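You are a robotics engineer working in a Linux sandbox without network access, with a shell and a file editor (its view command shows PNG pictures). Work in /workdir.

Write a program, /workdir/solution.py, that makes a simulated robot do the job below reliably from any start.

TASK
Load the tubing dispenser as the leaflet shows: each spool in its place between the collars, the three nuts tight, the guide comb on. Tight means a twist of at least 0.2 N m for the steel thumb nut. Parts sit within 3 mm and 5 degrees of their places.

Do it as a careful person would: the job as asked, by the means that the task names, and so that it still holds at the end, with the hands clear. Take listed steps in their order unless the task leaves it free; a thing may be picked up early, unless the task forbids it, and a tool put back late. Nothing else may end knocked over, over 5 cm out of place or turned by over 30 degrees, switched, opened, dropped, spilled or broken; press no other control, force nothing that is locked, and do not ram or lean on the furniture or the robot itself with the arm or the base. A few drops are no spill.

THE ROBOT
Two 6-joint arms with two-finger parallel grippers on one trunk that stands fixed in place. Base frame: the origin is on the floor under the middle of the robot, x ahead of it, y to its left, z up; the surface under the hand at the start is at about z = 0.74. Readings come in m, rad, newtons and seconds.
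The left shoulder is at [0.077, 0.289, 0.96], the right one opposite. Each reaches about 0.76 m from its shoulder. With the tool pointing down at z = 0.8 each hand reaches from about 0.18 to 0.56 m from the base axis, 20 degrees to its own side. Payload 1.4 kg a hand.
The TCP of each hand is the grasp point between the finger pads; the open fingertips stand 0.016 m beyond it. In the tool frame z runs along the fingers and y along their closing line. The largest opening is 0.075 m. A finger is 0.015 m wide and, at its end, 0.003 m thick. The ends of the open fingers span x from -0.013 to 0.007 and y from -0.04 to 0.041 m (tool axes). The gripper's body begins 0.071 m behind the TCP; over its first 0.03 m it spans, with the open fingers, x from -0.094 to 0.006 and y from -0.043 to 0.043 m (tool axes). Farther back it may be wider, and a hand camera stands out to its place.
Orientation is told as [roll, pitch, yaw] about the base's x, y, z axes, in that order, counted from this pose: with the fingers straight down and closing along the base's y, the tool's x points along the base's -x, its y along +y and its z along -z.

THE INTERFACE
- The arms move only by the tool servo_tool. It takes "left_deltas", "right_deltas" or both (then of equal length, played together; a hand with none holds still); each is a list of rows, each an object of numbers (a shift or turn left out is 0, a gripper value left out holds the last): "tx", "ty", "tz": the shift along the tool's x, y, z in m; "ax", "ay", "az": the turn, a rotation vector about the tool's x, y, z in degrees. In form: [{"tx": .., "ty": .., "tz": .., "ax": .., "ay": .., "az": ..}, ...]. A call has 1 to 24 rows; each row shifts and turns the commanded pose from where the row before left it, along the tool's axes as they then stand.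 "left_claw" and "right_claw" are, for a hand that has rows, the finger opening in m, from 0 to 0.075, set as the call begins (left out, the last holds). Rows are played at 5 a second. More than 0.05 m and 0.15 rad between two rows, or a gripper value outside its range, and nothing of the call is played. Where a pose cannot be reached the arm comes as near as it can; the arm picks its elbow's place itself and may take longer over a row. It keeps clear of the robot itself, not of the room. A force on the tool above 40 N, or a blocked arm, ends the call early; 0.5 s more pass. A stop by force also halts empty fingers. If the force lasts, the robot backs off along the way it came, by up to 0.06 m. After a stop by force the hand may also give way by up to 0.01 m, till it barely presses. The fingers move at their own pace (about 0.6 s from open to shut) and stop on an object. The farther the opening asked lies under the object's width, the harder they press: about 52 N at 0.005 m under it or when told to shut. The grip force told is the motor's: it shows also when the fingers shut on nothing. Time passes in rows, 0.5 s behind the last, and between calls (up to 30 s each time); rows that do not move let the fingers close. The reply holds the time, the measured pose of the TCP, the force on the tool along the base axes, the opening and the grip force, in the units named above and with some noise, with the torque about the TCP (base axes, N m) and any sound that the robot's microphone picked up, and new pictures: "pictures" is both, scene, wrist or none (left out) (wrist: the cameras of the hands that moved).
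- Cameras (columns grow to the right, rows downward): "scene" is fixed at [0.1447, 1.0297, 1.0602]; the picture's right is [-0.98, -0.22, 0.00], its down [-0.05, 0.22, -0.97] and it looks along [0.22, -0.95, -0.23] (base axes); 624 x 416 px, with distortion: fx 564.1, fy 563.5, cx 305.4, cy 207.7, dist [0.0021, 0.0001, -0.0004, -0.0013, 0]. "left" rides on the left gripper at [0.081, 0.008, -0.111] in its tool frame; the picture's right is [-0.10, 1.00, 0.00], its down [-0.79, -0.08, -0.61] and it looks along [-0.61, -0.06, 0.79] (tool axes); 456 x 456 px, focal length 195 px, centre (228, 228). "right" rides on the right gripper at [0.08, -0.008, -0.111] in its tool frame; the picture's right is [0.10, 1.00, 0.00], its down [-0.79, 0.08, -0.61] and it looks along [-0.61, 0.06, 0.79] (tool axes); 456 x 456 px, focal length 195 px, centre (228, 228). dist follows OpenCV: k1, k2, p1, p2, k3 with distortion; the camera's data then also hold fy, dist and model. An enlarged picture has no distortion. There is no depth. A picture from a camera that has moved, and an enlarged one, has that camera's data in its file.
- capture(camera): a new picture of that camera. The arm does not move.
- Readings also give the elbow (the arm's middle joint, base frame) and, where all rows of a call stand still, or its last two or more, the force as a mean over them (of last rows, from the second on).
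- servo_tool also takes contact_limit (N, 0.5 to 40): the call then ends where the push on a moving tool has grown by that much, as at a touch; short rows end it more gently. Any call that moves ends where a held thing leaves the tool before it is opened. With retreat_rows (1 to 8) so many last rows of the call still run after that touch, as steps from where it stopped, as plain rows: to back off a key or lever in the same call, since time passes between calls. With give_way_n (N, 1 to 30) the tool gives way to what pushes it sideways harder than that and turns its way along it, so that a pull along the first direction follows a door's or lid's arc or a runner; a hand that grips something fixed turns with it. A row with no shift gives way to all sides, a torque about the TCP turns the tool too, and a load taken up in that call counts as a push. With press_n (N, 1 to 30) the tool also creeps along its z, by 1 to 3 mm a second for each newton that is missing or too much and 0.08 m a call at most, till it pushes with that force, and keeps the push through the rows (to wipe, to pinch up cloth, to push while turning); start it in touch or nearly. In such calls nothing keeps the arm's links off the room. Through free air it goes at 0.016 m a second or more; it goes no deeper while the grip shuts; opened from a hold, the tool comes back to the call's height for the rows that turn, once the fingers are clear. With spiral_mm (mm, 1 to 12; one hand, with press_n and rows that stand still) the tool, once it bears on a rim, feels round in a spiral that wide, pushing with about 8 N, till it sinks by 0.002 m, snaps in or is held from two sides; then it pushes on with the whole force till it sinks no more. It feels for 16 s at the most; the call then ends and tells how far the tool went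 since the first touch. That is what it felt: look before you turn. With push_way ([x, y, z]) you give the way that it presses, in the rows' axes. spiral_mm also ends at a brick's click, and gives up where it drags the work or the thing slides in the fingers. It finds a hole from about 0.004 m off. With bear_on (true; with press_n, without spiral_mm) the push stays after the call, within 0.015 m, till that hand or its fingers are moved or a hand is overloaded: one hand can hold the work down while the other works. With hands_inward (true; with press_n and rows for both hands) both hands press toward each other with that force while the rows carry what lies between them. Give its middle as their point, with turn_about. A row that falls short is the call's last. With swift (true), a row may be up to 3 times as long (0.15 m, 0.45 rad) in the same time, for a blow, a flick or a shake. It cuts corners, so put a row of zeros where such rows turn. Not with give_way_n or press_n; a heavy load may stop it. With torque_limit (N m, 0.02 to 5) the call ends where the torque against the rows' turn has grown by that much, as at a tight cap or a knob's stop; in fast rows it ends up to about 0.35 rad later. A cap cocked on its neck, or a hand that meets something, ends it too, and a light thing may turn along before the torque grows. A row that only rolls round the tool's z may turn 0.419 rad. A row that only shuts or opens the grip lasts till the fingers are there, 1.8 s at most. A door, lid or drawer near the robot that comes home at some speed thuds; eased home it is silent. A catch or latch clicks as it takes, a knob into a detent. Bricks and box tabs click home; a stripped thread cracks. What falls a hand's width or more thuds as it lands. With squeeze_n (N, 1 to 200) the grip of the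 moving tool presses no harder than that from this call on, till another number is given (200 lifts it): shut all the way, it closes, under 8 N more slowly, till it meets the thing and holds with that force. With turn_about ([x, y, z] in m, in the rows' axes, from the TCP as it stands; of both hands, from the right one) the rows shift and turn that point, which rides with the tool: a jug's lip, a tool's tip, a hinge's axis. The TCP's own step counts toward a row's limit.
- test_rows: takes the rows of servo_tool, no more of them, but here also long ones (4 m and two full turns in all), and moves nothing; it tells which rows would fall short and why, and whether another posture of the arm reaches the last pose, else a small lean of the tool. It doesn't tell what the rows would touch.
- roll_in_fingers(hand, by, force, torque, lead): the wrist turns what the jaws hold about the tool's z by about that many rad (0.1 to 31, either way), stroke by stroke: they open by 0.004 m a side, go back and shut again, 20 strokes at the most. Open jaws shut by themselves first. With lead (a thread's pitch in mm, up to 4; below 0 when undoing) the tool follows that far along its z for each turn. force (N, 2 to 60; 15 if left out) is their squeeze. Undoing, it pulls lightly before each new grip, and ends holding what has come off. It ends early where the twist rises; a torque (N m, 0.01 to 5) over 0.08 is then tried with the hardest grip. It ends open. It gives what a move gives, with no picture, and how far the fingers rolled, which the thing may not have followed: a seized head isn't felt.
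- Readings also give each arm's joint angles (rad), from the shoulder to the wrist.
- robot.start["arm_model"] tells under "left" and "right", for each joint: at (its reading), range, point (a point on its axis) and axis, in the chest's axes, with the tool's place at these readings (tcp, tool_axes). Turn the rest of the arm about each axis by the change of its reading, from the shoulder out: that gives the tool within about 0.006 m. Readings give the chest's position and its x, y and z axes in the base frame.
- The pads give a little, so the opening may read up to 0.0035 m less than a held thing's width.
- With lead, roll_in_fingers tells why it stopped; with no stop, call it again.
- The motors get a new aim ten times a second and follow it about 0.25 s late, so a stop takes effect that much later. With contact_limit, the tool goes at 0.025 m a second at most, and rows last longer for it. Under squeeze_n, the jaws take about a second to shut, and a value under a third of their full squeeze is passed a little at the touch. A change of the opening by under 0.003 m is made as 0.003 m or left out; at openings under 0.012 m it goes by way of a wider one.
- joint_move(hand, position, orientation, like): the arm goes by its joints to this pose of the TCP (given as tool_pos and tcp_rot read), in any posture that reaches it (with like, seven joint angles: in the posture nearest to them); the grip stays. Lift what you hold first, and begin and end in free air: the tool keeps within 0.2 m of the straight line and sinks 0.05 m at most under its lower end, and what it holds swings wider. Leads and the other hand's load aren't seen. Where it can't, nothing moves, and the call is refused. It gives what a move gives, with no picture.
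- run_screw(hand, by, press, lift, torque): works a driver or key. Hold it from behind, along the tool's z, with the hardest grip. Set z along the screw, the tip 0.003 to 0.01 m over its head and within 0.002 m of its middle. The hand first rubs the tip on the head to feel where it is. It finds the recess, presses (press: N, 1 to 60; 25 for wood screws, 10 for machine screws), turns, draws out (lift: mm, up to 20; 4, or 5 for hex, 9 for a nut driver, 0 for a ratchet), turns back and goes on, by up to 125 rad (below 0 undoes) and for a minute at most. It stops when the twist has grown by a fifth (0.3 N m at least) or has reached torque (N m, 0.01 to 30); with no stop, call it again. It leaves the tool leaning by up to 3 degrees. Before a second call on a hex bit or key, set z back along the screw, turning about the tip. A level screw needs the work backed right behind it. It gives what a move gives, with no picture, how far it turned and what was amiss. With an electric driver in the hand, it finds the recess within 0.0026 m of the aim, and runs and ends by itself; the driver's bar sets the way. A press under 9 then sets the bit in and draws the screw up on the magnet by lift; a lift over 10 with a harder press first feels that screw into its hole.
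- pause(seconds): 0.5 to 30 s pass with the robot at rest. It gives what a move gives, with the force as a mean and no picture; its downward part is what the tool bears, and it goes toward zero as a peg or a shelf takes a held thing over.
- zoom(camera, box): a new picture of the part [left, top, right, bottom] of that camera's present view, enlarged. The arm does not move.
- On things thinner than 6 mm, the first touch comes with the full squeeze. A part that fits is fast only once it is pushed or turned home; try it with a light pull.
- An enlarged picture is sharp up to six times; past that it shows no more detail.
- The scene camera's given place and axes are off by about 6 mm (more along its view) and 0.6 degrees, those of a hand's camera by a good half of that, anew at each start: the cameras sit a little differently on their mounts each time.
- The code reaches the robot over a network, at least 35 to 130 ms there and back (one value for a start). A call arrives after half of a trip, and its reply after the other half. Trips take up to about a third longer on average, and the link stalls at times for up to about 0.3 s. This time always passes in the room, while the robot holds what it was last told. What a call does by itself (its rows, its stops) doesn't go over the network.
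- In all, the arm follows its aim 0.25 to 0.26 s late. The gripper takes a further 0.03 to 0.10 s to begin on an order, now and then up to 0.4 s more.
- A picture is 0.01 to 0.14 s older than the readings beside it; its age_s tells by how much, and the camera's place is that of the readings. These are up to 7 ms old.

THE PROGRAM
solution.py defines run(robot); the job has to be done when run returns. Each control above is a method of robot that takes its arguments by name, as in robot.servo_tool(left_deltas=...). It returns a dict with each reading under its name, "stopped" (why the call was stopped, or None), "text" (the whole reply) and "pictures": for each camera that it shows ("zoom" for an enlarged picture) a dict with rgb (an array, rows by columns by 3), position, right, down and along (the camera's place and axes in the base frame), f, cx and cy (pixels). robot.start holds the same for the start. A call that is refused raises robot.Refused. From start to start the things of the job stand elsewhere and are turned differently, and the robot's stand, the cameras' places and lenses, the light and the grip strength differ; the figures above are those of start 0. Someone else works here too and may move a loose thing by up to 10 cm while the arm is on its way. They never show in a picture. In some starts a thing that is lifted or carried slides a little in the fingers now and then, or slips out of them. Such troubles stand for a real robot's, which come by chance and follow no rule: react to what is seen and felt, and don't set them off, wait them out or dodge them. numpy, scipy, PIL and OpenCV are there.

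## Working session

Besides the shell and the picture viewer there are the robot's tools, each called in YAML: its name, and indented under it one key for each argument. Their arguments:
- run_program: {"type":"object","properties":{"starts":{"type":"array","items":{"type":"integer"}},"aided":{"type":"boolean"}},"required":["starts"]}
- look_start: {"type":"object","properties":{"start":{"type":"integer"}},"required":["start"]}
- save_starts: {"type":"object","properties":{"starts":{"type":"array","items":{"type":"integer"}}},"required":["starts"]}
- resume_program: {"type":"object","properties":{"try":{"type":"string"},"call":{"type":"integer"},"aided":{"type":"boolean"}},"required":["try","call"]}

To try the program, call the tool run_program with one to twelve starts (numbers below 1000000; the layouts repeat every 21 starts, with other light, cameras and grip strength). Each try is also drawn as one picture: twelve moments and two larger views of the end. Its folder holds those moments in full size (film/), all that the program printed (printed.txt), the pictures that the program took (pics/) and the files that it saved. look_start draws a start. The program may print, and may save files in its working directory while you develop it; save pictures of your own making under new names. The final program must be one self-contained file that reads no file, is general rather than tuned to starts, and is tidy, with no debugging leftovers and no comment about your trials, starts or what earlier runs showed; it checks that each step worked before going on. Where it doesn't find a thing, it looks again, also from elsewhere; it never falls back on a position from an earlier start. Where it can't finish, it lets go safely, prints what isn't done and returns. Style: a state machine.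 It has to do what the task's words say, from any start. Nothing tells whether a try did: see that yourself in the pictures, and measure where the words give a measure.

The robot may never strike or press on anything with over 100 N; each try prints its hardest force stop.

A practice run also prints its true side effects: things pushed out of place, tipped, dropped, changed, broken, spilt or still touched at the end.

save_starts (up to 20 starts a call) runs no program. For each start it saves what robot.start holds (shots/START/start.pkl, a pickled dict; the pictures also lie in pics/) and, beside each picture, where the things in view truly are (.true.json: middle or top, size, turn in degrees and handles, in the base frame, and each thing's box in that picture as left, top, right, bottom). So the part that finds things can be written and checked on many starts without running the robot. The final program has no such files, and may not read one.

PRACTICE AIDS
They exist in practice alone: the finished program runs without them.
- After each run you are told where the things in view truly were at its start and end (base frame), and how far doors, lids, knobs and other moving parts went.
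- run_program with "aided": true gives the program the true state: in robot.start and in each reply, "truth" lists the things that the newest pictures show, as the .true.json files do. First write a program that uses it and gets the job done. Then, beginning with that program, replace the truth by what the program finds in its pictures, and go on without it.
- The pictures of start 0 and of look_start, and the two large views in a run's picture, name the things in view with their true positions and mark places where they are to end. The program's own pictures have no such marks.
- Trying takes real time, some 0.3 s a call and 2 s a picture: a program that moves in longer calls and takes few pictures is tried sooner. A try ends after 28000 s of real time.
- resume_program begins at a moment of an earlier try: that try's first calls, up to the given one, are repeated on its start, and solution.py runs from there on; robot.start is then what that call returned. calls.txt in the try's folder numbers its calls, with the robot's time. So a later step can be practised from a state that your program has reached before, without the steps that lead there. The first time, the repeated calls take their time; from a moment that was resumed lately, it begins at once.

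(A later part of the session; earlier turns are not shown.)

run_program:
  starts: [87,86,88,91,92,94,95,97,99,100,96,90]
  aided: true

```text
start 87: the program ran to its end; ended at 1573 s after 734 calls; force stops 0; side effects: none; picture: runs/037_start87/film.png
truly, at the start (base frame, m): brass foot collar middle [0.421, -0.114, 0.75], turned -76.0 degrees; brass foot collar middle [0.436, -0.174, 0.75], turned -76.0 degrees; brass foot collar middle [0.451, -0.234, 0.75], turned -76.0 degrees; black tubing spool middle [0.437, 0.495, 0.762], turned -30.0 degrees; red tubing spool middle [0.335, 0.425, 0.762], turned 170.0 degrees; blue tubing spool middle [0.524, 0.479, 0.762], turned 10.0 degrees; black spacer middle [0.482, -0.099, 0.753], turned -76.0 degrees; black spacer middle [0.496, -0.16, 0.753], turned -76.0 degrees; black spacer middle [0.511, -0.22, 0.753], turned -76.0 degrees; yellow tubing spool middle [0.508, 0.393, 0.762], turned -110.0 degrees; green tubing spool middle [0.351, 0.511, 0.762], turned -70.0 degrees; orange tubing spool middle [0.422, 0.409, 0.762], turned -150.0 degrees; white brake collar middle [0.542, -0.085, 0.75], turned -76.0 degrees; white brake collar middle [0.557, -0.145, 0.75], turned -76.0 degrees; white brake collar middle [0.571, -0.205, 0.75], turned -76.0 degrees; top bar middle [0.34, 0.153, 0.746], turned -89.0 degrees
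truly, at the end (base frame, m): brass foot collar middle [0.436, 0.259, 0.758], turned -28.0 degrees; brass foot collar middle [0.437, 0.171, 0.758], turned -42.0 degrees; brass foot collar middle [0.438, 0.082, 0.758], turned -43.0 degrees; black tubing spool middle [0.436, 0.258, 0.782], turned -63.0 degrees; red tubing spool middle [0.438, 0.171, 0.782], turned 128.0 degrees; blue tubing spool middle [0.439, 0.083, 0.782], turned -44.0 degrees; black spacer middle [0.436, 0.259, 0.809], turned -38.0 degrees; black spacer middle [0.437, 0.17, 0.809], turned -47.0 degrees; black spacer middle [0.439, 0.083, 0.809], turned -40.0 degrees; yellow tubing spool middle [0.436, 0.259, 0.836], turned -127.0 degrees; green tubing spool middle [0.438, 0.17, 0.836], turned -124.0 degrees; orange tubing spool middle [0.439, 0.082, 0.836], turned 167.0 degrees; white brake collar middle [0.436, 0.259, 0.86], turned -44.0 degrees; white brake collar middle [0.439, 0.083, 0.86], turned -48.0 degrees; white brake collar middle [0.438, 0.17, 0.86], turned -35.0 degrees; top bar middle [0.437, 0.171, 0.873], turned -90.0 degrees
The dispenser is loaded.
placed 20 tight 3 calls 734 real 3056 s

start 86: the program ran to its end; ended at 1527 s after 727 calls; force stops 0; side effects: none; picture: runs/037_start86/film.png
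truly, at the start (base frame, m): brass foot collar middle [0.401, -0.223, 0.75], turned -101.0 degrees; brass foot collar middle [0.389, -0.284, 0.75], turned -101.0 degrees; brass foot collar middle [0.378, -0.345, 0.75], turned -101.0 degrees; black tubing spool middle [0.528, 0.359, 0.762], turned -16.0 degrees; red tubing spool middle [0.446, 0.266, 0.762], turned -176.0 degrees; blue tubing spool middle [0.616, 0.365, 0.762], turned 24.0 degrees; black spacer middle [0.462, -0.235, 0.753], turned -101.0 degrees; black spacer middle [0.45, -0.296, 0.753], turned -101.0 degrees; black spacer middle [0.439, -0.356, 0.753], turned -101.0 degrees; yellow tubing spool middle [0.622, 0.277, 0.762], turned -96.0 degrees; green tubing spool middle [0.44, 0.353, 0.762], turned -56.0 degrees; orange tubing spool middle [0.534, 0.271, 0.762], turned -136.0 degrees; white brake collar middle [0.523, -0.246, 0.75], turned -101.0 degrees; white brake collar middle [0.511, -0.307, 0.75], turned -101.0 degrees; white brake collar middle [0.5, -0.368, 0.75], turned -101.0 degrees; top bar middle [0.676, -0.074, 0.746], turned 89.0 degrees
truly, at the end (base frame, m): brass foot collar middle [0.534, 0.109, 0.758], turned -64.0 degrees; brass foot collar middle [0.536, 0.021, 0.758], turned -68.0 degrees; brass foot collar middle [0.539, -0.067, 0.758], turned -65.0 degrees; black tubing spool middle [0.533, 0.108, 0.782], turned -44.0 degrees; red tubing spool middle [0.536, 0.021, 0.782], turned 159.0 degrees; blue tubing spool middle [0.539, -0.068, 0.782], turned -36.0 degrees; black spacer middle [0.534, 0.109, 0.809], turned -69.0 degrees; black spacer middle [0.536, 0.021, 0.809], turned -78.0 degrees; black spacer middle [0.539, -0.068, 0.809], turned -65.0 degrees;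 yellow tubing spool middle [0.534, 0.108, 0.836], turned -115.0 degrees; green tubing spool middle [0.536, 0.021, 0.836], turned -93.0 degrees; orange tubing spool middle [0.539, -0.067, 0.836], turned -169.0 degrees; white brake collar middle [0.539, -0.067, 0.86], turned -82.0 degrees; white brake collar middle [0.536, 0.021, 0.86], turned -65.0 degrees; white brake collar middle [0.533, 0.108, 0.86], turned -50.0 degrees; top bar middle [0.536, 0.021, 0.873], turned 92.0 degrees
Step 8: the right arm was stopped in row 4 (right hand): the held thing left the tool; the commanded pose is now the measured one.
The dispenser is loaded.
placed 20 tight 3 calls 727 real 3070 s

start 88: the program ran to its end; ended at 1488 s after 666 calls; force stops 0; side effects: none; picture: runs/037_start88/film.png
truly, at the start (base frame, m): brass foot collar middle [0.359, -0.244, 0.75], turned -90.0 degrees; brass foot collar middle [0.359, -0.306, 0.75], turned -90.0 degrees; brass foot collar middle [0.359, -0.368, 0.75], turned -90.0 degrees; black tubing spool middle [0.409, 0.387, 0.762], turned -27.0 degrees; red tubing spool middle [0.311, 0.311, 0.762], turned 173.0 degrees; blue tubing spool middle [0.497, 0.376, 0.762], turned 13.0 degrees; black spacer middle [0.421, -0.244, 0.753], turned -90.0 degrees; black spacer middle [0.421, -0.306, 0.753], turned -90.0 degrees; black spacer middle [0.421, -0.368, 0.753], turned -90.0 degrees; yellow tubing spool middle [0.486, 0.289, 0.762], turned -107.0 degrees; green tubing spool middle [0.322, 0.398, 0.762], turned -67.0 degrees; orange tubing spool middle [0.398, 0.3, 0.762], turned -147.0 degrees; white brake collar middle [0.483, -0.244, 0.75], turned -90.0 degrees; white brake collar middle [0.483, -0.306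, 0.75], turned -90.0 degrees; white brake collar middle [0.483, -0.368, 0.75], turned -90.0 degrees; top bar middle [0.559, -0.027, 0.746], turned -80.0 degrees
truly, at the end (base frame, m): brass foot collar middle [0.44, 0.108, 0.758], turned -53.0 degrees; brass foot collar middle [0.44, 0.02, 0.758], turned -47.0 degrees; black tubing spool middle [0.44, 0.107, 0.782], turned -68.0 degrees; red tubing spool middle [0.44, 0.02, 0.782], turned 133.0 degrees; blue tubing spool middle [0.44, -0.069, 0.782], turned -34.0 degrees; black spacer middle [0.44, 0.108, 0.809], turned -49.0 degrees; black spacer middle [0.44, -0.068, 0.809], turned -63.0 degrees; black spacer middle [0.44, 0.02, 0.809], turned -36.0 degrees; yellow tubing spool middle [0.44, 0.107, 0.836], turned -130.0 degrees; green tubing spool middle [0.44, 0.019, 0.836], turned -124.0 degrees; orange tubing spool middle [0.44, -0.069, 0.836], turned 169.0 degrees; white brake collar middle [0.44, 0.107, 0.86], turned -47.0 degrees; white brake collar middle [0.441, 0.019, 0.86], turned -47.0 degrees; white brake collar middle [0.44, -0.068, 0.86], turned -47.0 degrees; top bar middle [0.439, 0.02, 0.873], turned -90.0 degrees; tube guide comb middle [0.39, 0.019, 0.767], turned 90.0 degrees
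Step 8: the spacer is not where it was.
Step 20: the right arm was stopped in row 22 (right hand): the held thing left the tool; the commanded pose is now the measured one.
The dispenser is loaded.
placed 20 tight 3 calls 666 real 2765 s

start 91: the program ran to its end; ended at 1497 s after 694 calls; force stops 0; side effects: none; picture: runs/037_start91/film.png
truly, at the start (base frame, m): brass foot collar middle [0.377, -0.26, 0.75], turned -89.0 degrees; brass foot collar middle [0.379, -0.322, 0.75], turned -89.0 degrees; brass foot collar middle [0.38, -0.383, 0.75], turned -89.0 degrees; black tubing spool middle [0.369, 0.319, 0.762], turned -18.0 degrees; red tubing spool middle [0.284, 0.228, 0.762], turned -178.0 degrees; blue tubing spool middle [0.457, 0.322, 0.762], turned 22.0 degrees; black spacer middle [0.439, -0.258, 0.753], turned -89.0 degrees; black spacer middle [0.441, -0.32, 0.753], turned -89.0 degrees; black spacer middle [0.442, -0.382, 0.753], turned -89.0 degrees; yellow tubing spool middle [0.46, 0.234, 0.762], turned -98.0 degrees; green tubing spool middle [0.281, 0.316, 0.762], turned -58.0 degrees; orange tubing spool middle [0.372, 0.231, 0.762], turned -138.0 degrees; white brake collar middle [0.501, -0.257, 0.75], turned -89.0 degrees; white brake collar middle [0.503, -0.319, 0.75], turned -89.0 degrees; white brake collar middle [0.504, -0.381, 0.75], turned -89.0 degrees; top bar middle [0.274, -0.056, 0.746], turned -99.0 degrees
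truly, at the end (base frame, m): brass foot collar middle [0.391, 0.057, 0.758], turned -48.0 degrees; brass foot collar middle [0.39, -0.03, 0.758], turned -44.0 degrees; brass foot collar middle [0.39, -0.118, 0.758], turned -54.0 degrees; black tubing spool middle [0.39, 0.057, 0.782], turned -56.0 degrees; red tubing spool middle [0.39, -0.031, 0.782], turned 146.0 degrees; blue tubing spool middle [0.389, -0.119, 0.782], turned -32.0 degrees; black spacer middle [0.391, 0.058, 0.809], turned -47.0 degrees; black spacer middle [0.39, -0.03, 0.809], turned -45.0 degrees; black spacer middle [0.39, -0.118, 0.809], turned -47.0 degrees; yellow tubing spool middle [0.391, 0.058, 0.836], turned -125.0 degrees; green tubing spool middle [0.39, -0.031, 0.836], turned -156.0 degrees; orange tubing spool middle [0.39, -0.119, 0.836], turned -177.0 degrees; white brake collar middle [0.391, 0.057, 0.86], turned -46.0 degrees; white brake collar middle [0.39, -0.031, 0.86], turned -46.0 degrees; white brake collar middle [0.39, -0.119, 0.86], turned -48.0 degrees; top bar middle [0.389, -0.031, 0.873], turned -90.0 degrees
The dispenser is loaded.
placed 20 tight 3 calls 694 real 2861 s

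start 92: the program ran to its end; ended at 1666 s after 770 calls; force stops 0; side effects: none; picture: runs/037_start92/film.png
truly, at the start (base frame, m): brass foot collar middle [0.389, -0.282, 0.75], turned -74.0 degrees; brass foot collar middle [0.407, -0.341, 0.75], turned -74.0 degrees; brass foot collar middle [0.424, -0.401, 0.75], turned -74.0 degrees; black tubing spool middle [0.465, 0.411, 0.762], turned -6.0 degrees; red tubing spool middle [0.401, 0.304, 0.762], turned -166.0 degrees; blue tubing spool middle [0.55, 0.432, 0.762], turned 34.0 degrees; black spacer middle [0.449, -0.264, 0.753], turned -74.0 degrees; black spacer middle [0.466, -0.324, 0.753], turned -74.0 degrees; black spacer middle [0.483, -0.384, 0.753], turned -74.0 degrees; yellow tubing spool middle [0.571, 0.347, 0.762], turned -86.0 degrees; green tubing spool middle [0.379, 0.389, 0.762], turned -46.0 degrees; orange tubing spool middle [0.486, 0.325, 0.762], turned -126.0 degrees; white brake collar middle [0.508, -0.247, 0.75], turned -74.0 degrees; white brake collar middle [0.526, -0.307, 0.75], turned -74.0 degrees; white brake collar middle [0.543, -0.366, 0.75], turned -74.0 degrees; top bar middle [0.658, 0.07, 0.746], turned 86.0 degrees
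truly, at the end (base frame, m): brass foot collar middle [0.489, 0.108, 0.758], turned -25.0 degrees; brass foot collar middle [0.49, -0.068, 0.758], turned -38.0 degrees; brass foot collar middle [0.489, 0.02, 0.758], turned -33.0 degrees; black tubing spool middle [0.489, 0.108, 0.782], turned -46.0 degrees; red tubing spool middle [0.489, 0.02, 0.782], turned 160.0 degrees; blue tubing spool middle [0.49, -0.067, 0.782], turned -23.0 degrees; black spacer middle [0.49, -0.067, 0.809], turned -50.0 degrees; black spacer middle [0.49, 0.108, 0.809], turned -25.0 degrees; black spacer middle [0.489, 0.02, 0.809], turned -41.0 degrees; yellow tubing spool middle [0.49, 0.108, 0.836], turned -116.0 degrees; green tubing spool middle [0.489, 0.02, 0.836], turned -96.0 degrees; orange tubing spool middle [0.49, -0.068, 0.836], turned 174.0 degrees; white brake collar middle [0.49, 0.108, 0.86], turned -36.0 degrees; white brake collar middle [0.49, -0.068, 0.86], turned -39.0 degrees; white brake collar middle [0.489, 0.02, 0.86], turned -32.0 degrees; top bar middle [0.489, 0.02, 0.873], turned 90.0 degrees
Step 12: the spool is not where it was.
Step 16: the bar does not go on.
Step 20: the left arm was stopped in row 17 (left hand): the held thing left the tool; the commanded pose is now the measured one.
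Step 20: the left arm was stopped in row 23 (left hand): the held thing left the tool; the commanded pose is now the measured one.
Step 20: the left arm was stopped in row 19 (left hand): the held thing left the tool; the commanded pose is now the measured one.
The dispenser is loaded.
placed 20 tight 3 calls 770 real 3232 s

start 94: the program ran to its end; ended at 1613 s after 735 calls; force stops 0; side effects: none; picture: runs/037_start94/film.png
truly, at the start (base frame, m): brass foot collar middle [0.465, -0.223, 0.75], turned -111.0 degrees; brass foot collar middle [0.442, -0.28, 0.75], turned -111.0 degrees; brass foot collar middle [0.419, -0.338, 0.75], turned -111.0 degrees; black tubing spool middle [0.366, 0.383, 0.762], turned -20.0 degrees; red tubing spool middle [0.278, 0.295, 0.762], turned -180.0 degrees; blue tubing spool middle [0.454, 0.383, 0.762], turned 20.0 degrees; black spacer middle [0.522, -0.245, 0.753], turned -111.0 degrees; black spacer middle [0.5, -0.303, 0.753], turned -111.0 degrees; black spacer middle [0.477, -0.361, 0.753], turned -111.0 degrees; yellow tubing spool middle [0.454, 0.295, 0.762], turned -100.0 degrees; green tubing spool middle [0.278, 0.383, 0.762], turned -60.0 degrees; orange tubing spool middle [0.366, 0.295, 0.762], turned -140.0 degrees; white brake collar middle [0.58, -0.268, 0.75], turned -111.0 degrees; white brake collar middle [0.557, -0.326, 0.75], turned -111.0 degrees; white brake collar middle [0.535, -0.383, 0.75], turned -111.0 degrees; top bar middle [0.319, -0.029, 0.746], turned 101.0 degrees
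truly, at the end (base frame, m): brass foot collar middle [0.44, 0.108, 0.758], turned -67.0 degrees; brass foot collar middle [0.439, 0.019, 0.758], turned -73.0 degrees; brass foot collar middle [0.438, -0.068, 0.758], turned -79.0 degrees; black tubing spool middle [0.44, 0.107, 0.782], turned -67.0 degrees; red tubing spool middle [0.439, 0.02, 0.782], turned 129.0 degrees; blue tubing spool middle [0.438, -0.069, 0.782], turned -38.0 degrees; black spacer middle [0.439, 0.02, 0.809], turned -75.0 degrees; black spacer middle [0.44, 0.108, 0.809], turned -65.0 degrees; black spacer middle [0.439, -0.068, 0.809], turned -73.0 degrees; yellow tubing spool middle [0.44, 0.107, 0.836], turned -127.0 degrees; green tubing spool middle [0.439, 0.019, 0.836], turned -159.0 degrees; orange tubing spool middle [0.439, -0.069, 0.836], turned 178.0 degrees; white brake collar middle [0.44, 0.107, 0.86], turned -68.0 degrees; white brake collar middle [0.439, -0.069, 0.86], turned -79.0 degrees; white brake collar middle [0.439, 0.02, 0.86], turned -65.0 degrees; top bar middle [0.439, 0.02, 0.873], turned 89.0 degrees
Step 19: the right arm was stopped in row 5 (right hand): the held thing left the tool; the commanded pose is now the measured one.
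Step 20: the fingers did not get the nut.
Step 20: the right arm was stopped in row 8 (right hand): the held thing left the tool; the commanded pose is now the measured one.
The dispenser is loaded.
placed 20 tight 3 calls 735 real 3150 s

start 95: the program ran to its end; ended at 1590 s after 777 calls; force stops 0; side effects: none; picture: runs/037_start95/film.png
truly, at the start (base frame, m): brass foot collar middle [0.437, -0.207, 0.75], turned -96.0 degrees; brass foot collar middle [0.431, -0.269, 0.75], turned -96.0 degrees; brass foot collar middle [0.425, -0.331, 0.75], turned -96.0 degrees; black tubing spool middle [0.541, 0.392, 0.762], turned -15.0 degrees; red tubing spool middle [0.46, 0.297, 0.762], turned -175.0 degrees; blue tubing spool middle [0.629, 0.399, 0.762], turned 25.0 degrees; black spacer middle [0.499, -0.213, 0.753], turned -96.0 degrees; black spacer middle [0.493, -0.275, 0.753], turned -96.0 degrees; black spacer middle [0.487, -0.337, 0.753], turned -96.0 degrees; yellow tubing spool middle [0.636, 0.311, 0.762], turned -95.0 degrees; green tubing spool middle [0.453, 0.385, 0.762], turned -55.0 degrees; orange tubing spool middle [0.548, 0.304, 0.762], turned -135.0 degrees; white brake collar middle [0.561, -0.219, 0.75], turned -96.0 degrees; white brake collar middle [0.555, -0.281, 0.75], turned -96.0 degrees; white brake collar middle [0.548, -0.343, 0.75], turned -96.0 degrees; top bar middle [0.425, -0.023, 0.746], turned -80.0 degrees
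truly, at the end (base frame, m): brass foot collar middle [0.533, 0.109, 0.758], turned -63.0 degrees; brass foot collar middle [0.535, 0.02, 0.758], turned -65.0 degrees; brass foot collar middle [0.539, -0.068, 0.758], turned -63.0 degrees; black tubing spool middle [0.534, 0.109, 0.782], turned -46.0 degrees; red tubing spool middle [0.536, 0.02, 0.782], turned 159.0 degrees; blue tubing spool middle [0.539, -0.068, 0.782], turned 12.0 degrees; black spacer middle [0.533, 0.109, 0.809], turned -67.0 degrees; black spacer middle [0.536, 0.021, 0.809], turned -63.0 degrees; black spacer middle [0.538, -0.067, 0.809], turned -63.0 degrees; yellow tubing spool middle [0.534, 0.108, 0.836], turned -117.0 degrees; green tubing spool middle [0.536, 0.02, 0.836], turned -96.0 degrees; orange tubing spool middle [0.539, -0.068, 0.836], turned -171.0 degrees; white brake collar middle [0.536, 0.02, 0.86], turned -71.0 degrees; white brake collar middle [0.539, -0.068, 0.86], turned -70.0 degrees; white brake collar middle [0.533, 0.109, 0.86], turned -48.0 degrees; top bar middle [0.536, 0.02, 0.873], turned -89.0 degrees
The dispenser is loaded.
placed 20 tight 3 calls 777 real 3166 s

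start 97: the program ran to its end; ended at 1402 s after 654 calls; force stops 0; side effects: none; picture: runs/037_start97/film.png
truly, at the start (base frame, m): brass foot collar middle [0.398, -0.138, 0.75], turned -103.0 degrees; brass foot collar middle [0.384, -0.198, 0.75], turned -103.0 degrees; brass foot collar middle [0.371, -0.259, 0.75], turned -103.0 degrees; black tubing spool middle [0.463, 0.379, 0.762], turned -25.0 degrees; red tubing spool middle [0.368, 0.299, 0.762], turned 175.0 degrees; blue tubing spool middle [0.551, 0.372, 0.762], turned 15.0 degrees; black spacer middle [0.459, -0.151, 0.753], turned -103.0 degrees; black spacer middle [0.445, -0.212, 0.753], turned -103.0 degrees; black spacer middle [0.431, -0.272, 0.753], turned -103.0 degrees; yellow tubing spool middle [0.543, 0.284, 0.762], turned -105.0 degrees; green tubing spool middle [0.376, 0.387, 0.762], turned -65.0 degrees; orange tubing spool middle [0.456, 0.292, 0.762], turned -145.0 degrees; white brake collar middle [0.519, -0.165, 0.75], turned -103.0 degrees; white brake collar middle [0.505, -0.226, 0.75], turned -103.0 degrees; white brake collar middle [0.492, -0.286, 0.75], turned -103.0 degrees; top bar middle [0.372, 0.067, 0.746], turned -88.0 degrees
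truly, at the end (base frame, m): brass foot collar middle [0.486, 0.159, 0.758], turned -68.0 degrees; brass foot collar middle [0.487, 0.071, 0.758], turned -69.0 degrees; black tubing spool middle [0.485, 0.159, 0.782], turned -53.0 degrees; red tubing spool middle [0.487, 0.07, 0.782], turned 148.0 degrees; blue tubing spool middle [0.489, -0.018, 0.782], turned -29.0 degrees; black spacer middle [0.486, 0.159, 0.809], turned -71.0 degrees; black spacer middle [0.487, 0.071, 0.809], turned -72.0 degrees; black spacer middle [0.489, -0.017, 0.809], turned -74.0 degrees; yellow tubing spool middle [0.486, 0.159, 0.836], turned -120.0 degrees; green tubing spool middle [0.487, 0.07, 0.836], turned -107.0 degrees; orange tubing spool middle [0.489, -0.018, 0.836], turned -179.0 degrees; white brake collar middle [0.489, -0.018, 0.86], turned -68.0 degrees; white brake collar middle [0.487, 0.071, 0.86], turned -70.0 degrees; white brake collar middle [0.486, 0.159, 0.86], turned -65.0 degrees; top bar middle [0.487, 0.071, 0.873], turned -89.0 degrees; tube guide comb middle [0.437, 0.069, 0.767], turned -89.0 degrees
The dispenser is loaded.
placed 20 tight 3 calls 654 real 2692 s

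start 99: the program ran to its end; ended at 1688 s after 775 calls; force stops 0; side effects: none; picture: runs/037_start99/film.png
truly, at the start (base frame, m): brass foot collar middle [0.342, -0.181, 0.75], turned -73.0 degrees; brass foot collar middle [0.36, -0.24, 0.75], turned -73.0 degrees; brass foot collar middle [0.378, -0.299, 0.75], turned -73.0 degrees; black tubing spool middle [0.332, 0.462, 0.762], turned -9.0 degrees; red tubing spool middle [0.262, 0.359, 0.762], turned -169.0 degrees; blue tubing spool middle [0.418, 0.478, 0.762], turned 31.0 degrees; black spacer middle [0.401, -0.163, 0.753], turned -73.0 degrees; black spacer middle [0.419, -0.222, 0.753], turned -73.0 degrees; black spacer middle [0.437, -0.281, 0.753], turned -73.0 degrees; yellow tubing spool middle [0.435, 0.391, 0.762], turned -89.0 degrees; green tubing spool middle [0.245, 0.445, 0.762], turned -49.0 degrees; orange tubing spool middle [0.348, 0.375, 0.762], turned -129.0 degrees; white brake collar middle [0.46, -0.145, 0.75], turned -73.0 degrees; white brake collar middle [0.479, -0.204, 0.75], turned -73.0 degrees; white brake collar middle [0.497, -0.263, 0.75], turned -73.0 degrees; top bar middle [0.263, 0.073, 0.746], turned 82.0 degrees
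truly, at the end (base frame, m): black tubing spool middle [0.388, 0.208, 0.782], turned -55.0 degrees; red tubing spool middle [0.389, 0.12, 0.782], turned 97.0 degrees; blue tubing spool middle [0.389, 0.032, 0.782], turned -34.0 degrees; black spacer middle [0.388, 0.208, 0.809], turned -35.0 degrees; black spacer middle [0.389, 0.121, 0.809], turned -32.0 degrees; black spacer middle [0.39, 0.033, 0.809], turned -28.0 degrees; yellow tubing spool middle [0.388, 0.208, 0.836], turned -118.0 degrees; green tubing spool middle [0.388, 0.12, 0.836], turned -155.0 degrees; orange tubing spool middle [0.389, 0.033, 0.836], turned 178.0 degrees; white brake collar middle [0.388, 0.208, 0.86], turned -39.0 degrees; white brake collar middle [0.388, 0.121, 0.86], turned -32.0 degrees; white brake collar middle [0.389, 0.033, 0.86], turned -31.0 degrees; top bar middle [0.388, 0.121, 0.873], turned 90.0 degrees; tube guide comb middle [0.259, 0.045, 0.755], turned -60.0 degrees; steel thumb nut middle [0.388, 0.208, 0.887], turned 21.0 degrees; steel thumb nut middle [0.389, 0.12, 0.887], turned 26.0 degrees
Step 20: the fingers did not get the nut.
Step 20: the right arm was stopped in row 21 (right hand): the held thing left the tool; the commanded pose is now the measured one.
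Step 20: the fingers did not get the comb.
Step 20: the comb or its place is out of reach.
Step 20: no comb is to be found.
Step 20: the comb or its place is out of reach.
Step 20: no comb is to be found.
Step 20: the comb or its place is out of reach.
Not done. Not in place: comb. Nuts not tight: 0.
placed 19 tight 3 calls 775 real 3141 s

start 100: the program ran to its end; ended at 1237 s after 781 calls; force stops 0; side effects: none; picture: runs/037_start100/film.png
truly, at the start (base frame, m): brass foot collar middle [0.437, -0.273, 0.75], turned -64.0 degrees; brass foot collar middle [0.464, -0.329, 0.75], turned -64.0 degrees; brass foot collar middle [0.491, -0.384, 0.75], turned -64.0 degrees; black tubing spool middle [0.577, 0.39, 0.762], turned -13.0 degrees; red tubing spool middle [0.5, 0.292, 0.762], turned -173.0 degrees; blue tubing spool middle [0.664, 0.4, 0.762], turned 27.0 degrees; black spacer middle [0.492, -0.246, 0.753], turned -64.0 degrees; black spacer middle [0.52, -0.301, 0.753], turned -64.0 degrees; black spacer middle [0.547, -0.357, 0.753], turned -64.0 degrees; yellow tubing spool middle [0.675, 0.313, 0.762], turned -93.0 degrees; green tubing spool middle [0.49, 0.38, 0.762], turned -53.0 degrees; orange tubing spool middle [0.587, 0.303, 0.762], turned -133.0 degrees; white brake collar middle [0.548, -0.219, 0.75], turned -64.0 degrees; white brake collar middle [0.575, -0.274, 0.75], turned -64.0 degrees; white brake collar middle [0.602, -0.33, 0.75], turned -64.0 degrees; top bar middle [0.47, 0.024, 0.746], turned -96.0 degrees
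truly, at the end (base frame, m): brass foot collar middle [0.59, 0.108, 0.758], turned -43.0 degrees; brass foot collar middle [0.59, 0.02, 0.758], turned -36.0 degrees; brass foot collar middle [0.59, -0.067, 0.758], turned -29.0 degrees; black tubing spool middle [0.59, 0.108, 0.782], turned -44.0 degrees; red tubing spool middle [0.59, 0.02, 0.782], turned 161.0 degrees; blue tubing spool middle [0.59, -0.067, 0.782], turned 3.0 degrees; black spacer middle [0.589, 0.108, 0.809], turned -31.0 degrees; black spacer middle [0.59, -0.067, 0.809], turned -44.0 degrees; black spacer middle [0.589, 0.02, 0.809], turned -29.0 degrees; yellow tubing spool middle [0.589, 0.108, 0.836], turned -114.0 degrees; green tubing spool middle [0.59, 0.021, 0.836], turned -91.0 degrees; orange tubing spool middle [0.59, -0.068, 0.836], turned -169.0 degrees; white brake collar middle [0.589, 0.108, 0.86], turned -29.0 degrees; white brake collar middle [0.59, 0.02, 0.86], turned -36.0 degrees; white brake collar middle [0.59, -0.068, 0.86], turned -45.0 degrees; top bar middle [0.59, 0.021, 0.873], turned -90.0 degrees
Step 8: the spacer is not where it was.
Step 17: the left arm was stopped in row 6 (left hand): the held thing left the tool; the commanded pose is now the measured one.
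Step 19: no nut is to be found.
Step 19: no nut is to be found.
Step 19: no nut is to be found.
Step 19: no nut is to be found.
Step 19: no nut is to be found.
Step 19: no nut is to be found.
Not done. Not in place: nut, comb. Nuts not tight: 3.
placed 18 tight 0 calls 781 real 2311 s

start 96: the program ran to its end; ended at 1595 s after 846 calls; force stops 0; side effects: none; picture: runs/037_start96/film.png
truly, at the start (base frame, m): brass foot collar middle [0.457, -0.225, 0.75], turned -70.0 degrees; brass foot collar middle [0.478, -0.283, 0.75], turned -70.0 degrees; brass foot collar middle [0.499, -0.341, 0.75], turned -70.0 degrees; black tubing spool middle [0.442, 0.377, 0.762], turned -17.0 degrees; red tubing spool middle [0.359, 0.284, 0.762], turned -177.0 degrees; blue tubing spool middle [0.53, 0.382, 0.762], turned 23.0 degrees; black spacer middle [0.515, -0.204, 0.753], turned -70.0 degrees; black spacer middle [0.536, -0.262, 0.753], turned -70.0 degrees; black spacer middle [0.557, -0.32, 0.753], turned -70.0 degrees; yellow tubing spool middle [0.535, 0.295, 0.762], turned -97.0 degrees; green tubing spool middle [0.354, 0.372, 0.762], turned -57.0 degrees; orange tubing spool middle [0.447, 0.289, 0.762], turned -137.0 degrees; white brake collar middle [0.574, -0.183, 0.75], turned -70.0 degrees; white brake collar middle [0.595, -0.241, 0.75], turned -70.0 degrees; white brake collar middle [0.615, -0.299, 0.75], turned -70.0 degrees; top bar middle [0.346, 0.059, 0.746], turned -88.0 degrees
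truly, at the end (base frame, m): brass foot collar middle [0.488, 0.158, 0.758], turned -37.0 degrees; brass foot collar middle [0.489, 0.07, 0.758], turned -49.0 degrees; brass foot collar middle [0.489, -0.018, 0.758], turned -34.0 degrees; black tubing spool middle [0.488, 0.158, 0.782], turned -65.0 degrees; red tubing spool middle [0.488, 0.07, 0.782], turned 158.0 degrees; blue tubing spool middle [0.489, -0.019, 0.782], turned -24.0 degrees; black spacer middle [0.488, 0.158, 0.809], turned -34.0 degrees; black spacer middle [0.489, -0.018, 0.809], turned -39.0 degrees; black spacer middle [0.488, 0.07, 0.809], turned -26.0 degrees; yellow tubing spool middle [0.487, 0.158, 0.836], turned -114.0 degrees; green tubing spool middle [0.488, 0.069, 0.836], turned -100.0 degrees; orange tubing spool middle [0.489, -0.018, 0.836], turned -172.0 degrees; white brake collar middle [0.488, 0.158, 0.86], turned -35.0 degrees; white brake collar middle [0.49, -0.018, 0.86], turned -42.0 degrees; white brake collar middle [0.489, 0.069, 0.86], turned -28.0 degrees; top bar middle [0.488, 0.069, 0.873], turned -90.0 degrees
Step 2: the brass collar is not where it was.
The dispenser is loaded.
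placed 20 tight 3 calls 846 real 3008 s

start 90: the program ran to its end; ended at 1586 s after 799 calls; force stops 0; side effects: none; picture: runs/037_start90/film.png
truly, at the start (base frame, m): brass foot collar middle [0.463, -0.094, 0.75], turned -91.0 degrees; brass foot collar middle [0.462, -0.156, 0.75], turned -91.0 degrees; brass foot collar middle [0.46, -0.218, 0.75], turned -91.0 degrees; black tubing spool middle [0.492, 0.474, 0.762], turned -31.0 degrees; red tubing spool middle [0.389, 0.404, 0.762], turned 169.0 degrees; blue tubing spool middle [0.579, 0.458, 0.762], turned 9.0 degrees; black spacer middle [0.525, -0.096, 0.753], turned -91.0 degrees; black spacer middle [0.524, -0.158, 0.753], turned -91.0 degrees; black spacer middle [0.522, -0.22, 0.753], turned -91.0 degrees; yellow tubing spool middle [0.562, 0.371, 0.762], turned -111.0 degrees; green tubing spool middle [0.406, 0.491, 0.762], turned -71.0 degrees; orange tubing spool middle [0.476, 0.388, 0.762], turned -151.0 degrees; white brake collar middle [0.587, -0.097, 0.75], turned -91.0 degrees; white brake collar middle [0.586, -0.159, 0.75], turned -91.0 degrees; white brake collar middle [0.584, -0.221, 0.75], turned -91.0 degrees; top bar middle [0.364, 0.06, 0.746], turned -98.0 degrees
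truly, at the end (base frame, m): brass foot collar middle [0.49, 0.207, 0.758], turned -60.0 degrees; brass foot collar middle [0.489, 0.119, 0.758], turned -67.0 degrees; brass foot collar middle [0.488, 0.031, 0.758], turned -66.0 degrees; black tubing spool middle [0.491, 0.207, 0.782], turned -53.0 degrees; red tubing spool middle [0.489, 0.119, 0.782], turned 127.0 degrees; blue tubing spool middle [0.488, 0.031, 0.782], turned -42.0 degrees; black spacer middle [0.491, 0.207, 0.809], turned -63.0 degrees; black spacer middle [0.489, 0.119, 0.809], turned -66.0 degrees; black spacer middle [0.488, 0.031, 0.809], turned -64.0 degrees; yellow tubing spool middle [0.491, 0.207, 0.836], turned -132.0 degrees; green tubing spool middle [0.489, 0.119, 0.836], turned -125.0 degrees; orange tubing spool middle [0.488, 0.031, 0.836], turned 163.0 degrees; white brake collar middle [0.491, 0.207, 0.86], turned -82.0 degrees; white brake collar middle [0.488, 0.031, 0.86], turned -68.0 degrees; white brake collar middle [0.489, 0.119, 0.86], turned -55.0 degrees; top bar middle [0.489, 0.119, 0.873], turned -91.0 degrees
Step 20: the left arm was stopped in row 5 (left hand): the held thing left the tool; the commanded pose is now the measured one.
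The dispenser is loaded.
placed 20 tight 3 calls 799 real 3196 s
```

```bash
cd /workdir; grep -n "PRINT" runs/037_start99/notes.txt | cut -c1-100 | head -5; n=$(grep -n "did not get the comb" runs/037_start99/notes.txt | head -1 | cut -d: -f1); sed -n "$((n-22)),$((n+14))p" runs/037_start99/notes.txt | cut -c1-140
```

```text
695:[520] PRINT Step 20: the fingers did not get the nut.
761:[589] PRINT Step 20: the right arm was stopped in row 21 (right hand): the held thing left the t
818:[643] PRINT Step 20: the fingers did not get the comb.
842:[664] PRINT Step 20: the comb or its place is out of reach.
881:[699] PRINT Step 20: no comb is to be found.
[623]    fit  | 
[623]    way (0, 1) 0.02
[625]    fit base 0.84/36 | 
[625]    way (0, 1) 0.02
[626]    way (0, 1) 0.02
[628]    fit base 0.91/182 | spool 0.40/174
[628]    way (0, 1) 0.02
[630]    fit base 0.91/176 | spool 0.32/164
[630]    way (0, 1) 0.02
[632]    fit  | 
[632]    way (0, 1) 0.02
[634]    fit base 0.92/113 | spool 0.40/132 white 0.41/32
[634]    way (0, 22, 42, 1) 0.02
[634]    way (0, 3, 43, 1) 0.02
[634] == approach 19 comb right tilt 10 merit 0.00 aside [42. -6.] lean 0 0.00
[635]    way (0, 1) 0.02
[636]    way (0, 1) 0.02
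[638]    fit comb 0.68/266 | 
[638]    confirm comb [68.1]
[638]    way (0, 28, 1) 0.02
[642]    land [0.4 0.4] high [-0.5]
[642] == pick 19
[643] PRINT Step 20: the fingers did not get the comb.
[643] == recover 19
[645] == search 19
[645]    way (0, 5, 1) 0.02
[647]    fit base 0.90/118 | 
[647]    fit comb 0.70/313 | 
[647] == choose 19
[647]    way (0, 1) 0.02
[649]    fit base 0.92/96 | spool 0.20/69
[649]    way (0, 1) 0.02
[651]    fit base 0.90/183 | spool 0.32/135
[651]    way (0, 1) 0.02
[653]    fit  | 
[653]    way (0, 1) 0.02
[655]    fit base 0.99/36 | 
```

```bash
cd /workdir; n=$(grep -n "STOPPED" runs/037_start100/notes.txt | head -1 | cut -d: -f1); sed -n "$((n-14)),$((n+16))p" runs/037_start100/notes.txt | cut -c1-140; ls runs/037_start100/film; grep -c . runs/037_start100/notes.txt
```

```text
[436] == approach 16 nut left tilt 40 merit 1.09 seat  lean 0 0.00
[437]    way (0, 1) 0.02
[438]    way (0, 1) 0.02
[440]    fit nut 0.63/61 | base 0.40/109 spool 0.29/88 spool 0.38/94 nut 0.40/65
[440]    confirm nut [63.2]
[442]    fit nut 0.76/61 | 
[442]    confirm nut [76.]
[443]    land [ 0.6 -0.4] high [0.4]
[443] == pick 16
[446]    fit nut 0.98/49 | base 0.32/82
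[446]    confirm nut [98.]
[446]    slid 1 [0.4 0.2]
[446] == carry 16
[446]    way (0, 20, 1) 0.02
[447] STOPPED stopped in row 6 (left hand): the held thing left the tool; the commanded pose is now the measured one
[447] PRINT Step 17: the left arm was stopped in row 6 (left hand): the held thing left the tool; the commanded pose is now the measured one
[447] == recover 16
[448] == search 16
[448]    way (0, 1) 0.02
[450]    fit base 0.77/179 | spool 0.26/12 comb 0.22/260
[450]    way (0, 1) 0.02
[452]    fit base 0.72/197 | comb 0.17/261
[452]    fit comb 0.32/264 | 
[452]    way (0, 1) 0.02
[454]    fit base 0.83/193 | space 0.38/2 spool 0.35/35 nut 0.42/63
[454]    fit comb 0.66/317 | 
[454]    way (0, 1) 0.02
[455]    way (0, 1) 0.02
[457]    fit  | nut 0.00/1
[457]    way (0, 1) 0.02
[459]    fit base 0.77/251 | white 0.38/21 white 0.26/21
00_0s.png
01_35s.png
02_86s.png
03_123s.png
04_184s.png
05_289s.png
06_400s.png
07_628s.png
08_751s.png
09_883s.png
10_1090s.png
11_1237s.png
1024
```

```bash
cd /workdir && ls && ls dev && ls tries | tail -20 && wc -l src/*
```

```text
__pycache__
dev
pics
runs
shots
solution.py
src
start0
tmp
ba0.py
base0.py
base1.py
build.sh
dims.py
disc.py
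ed.py
err0.py
err1.py
fing.py
fit0.py
jl.py
kin.py
lay.py
lib.py
meas.py
mont.py
n.sh
ov.py
r.py
reach.py
rec.py
replay.py
res.py
sh.sh
t1.py
t2.py
t3.py
t4.py
util.py
x.py
x_close.py
x_dither.py
x_jm.py
x_probe.py
x_survey.py
zv.py
   179 src/a_geometry.py
   188 src/b_shapes.py
   159 src/c_belief.py
   202 src/d_vision.py
   153 src/d_vision2.py
   192 src/e_motion.py
   217 src/f_bench.py
   214 src/g_plan.py
   456 src/h_job.py
  1960 totalls: cannot access 'tries': No such file or directory
```

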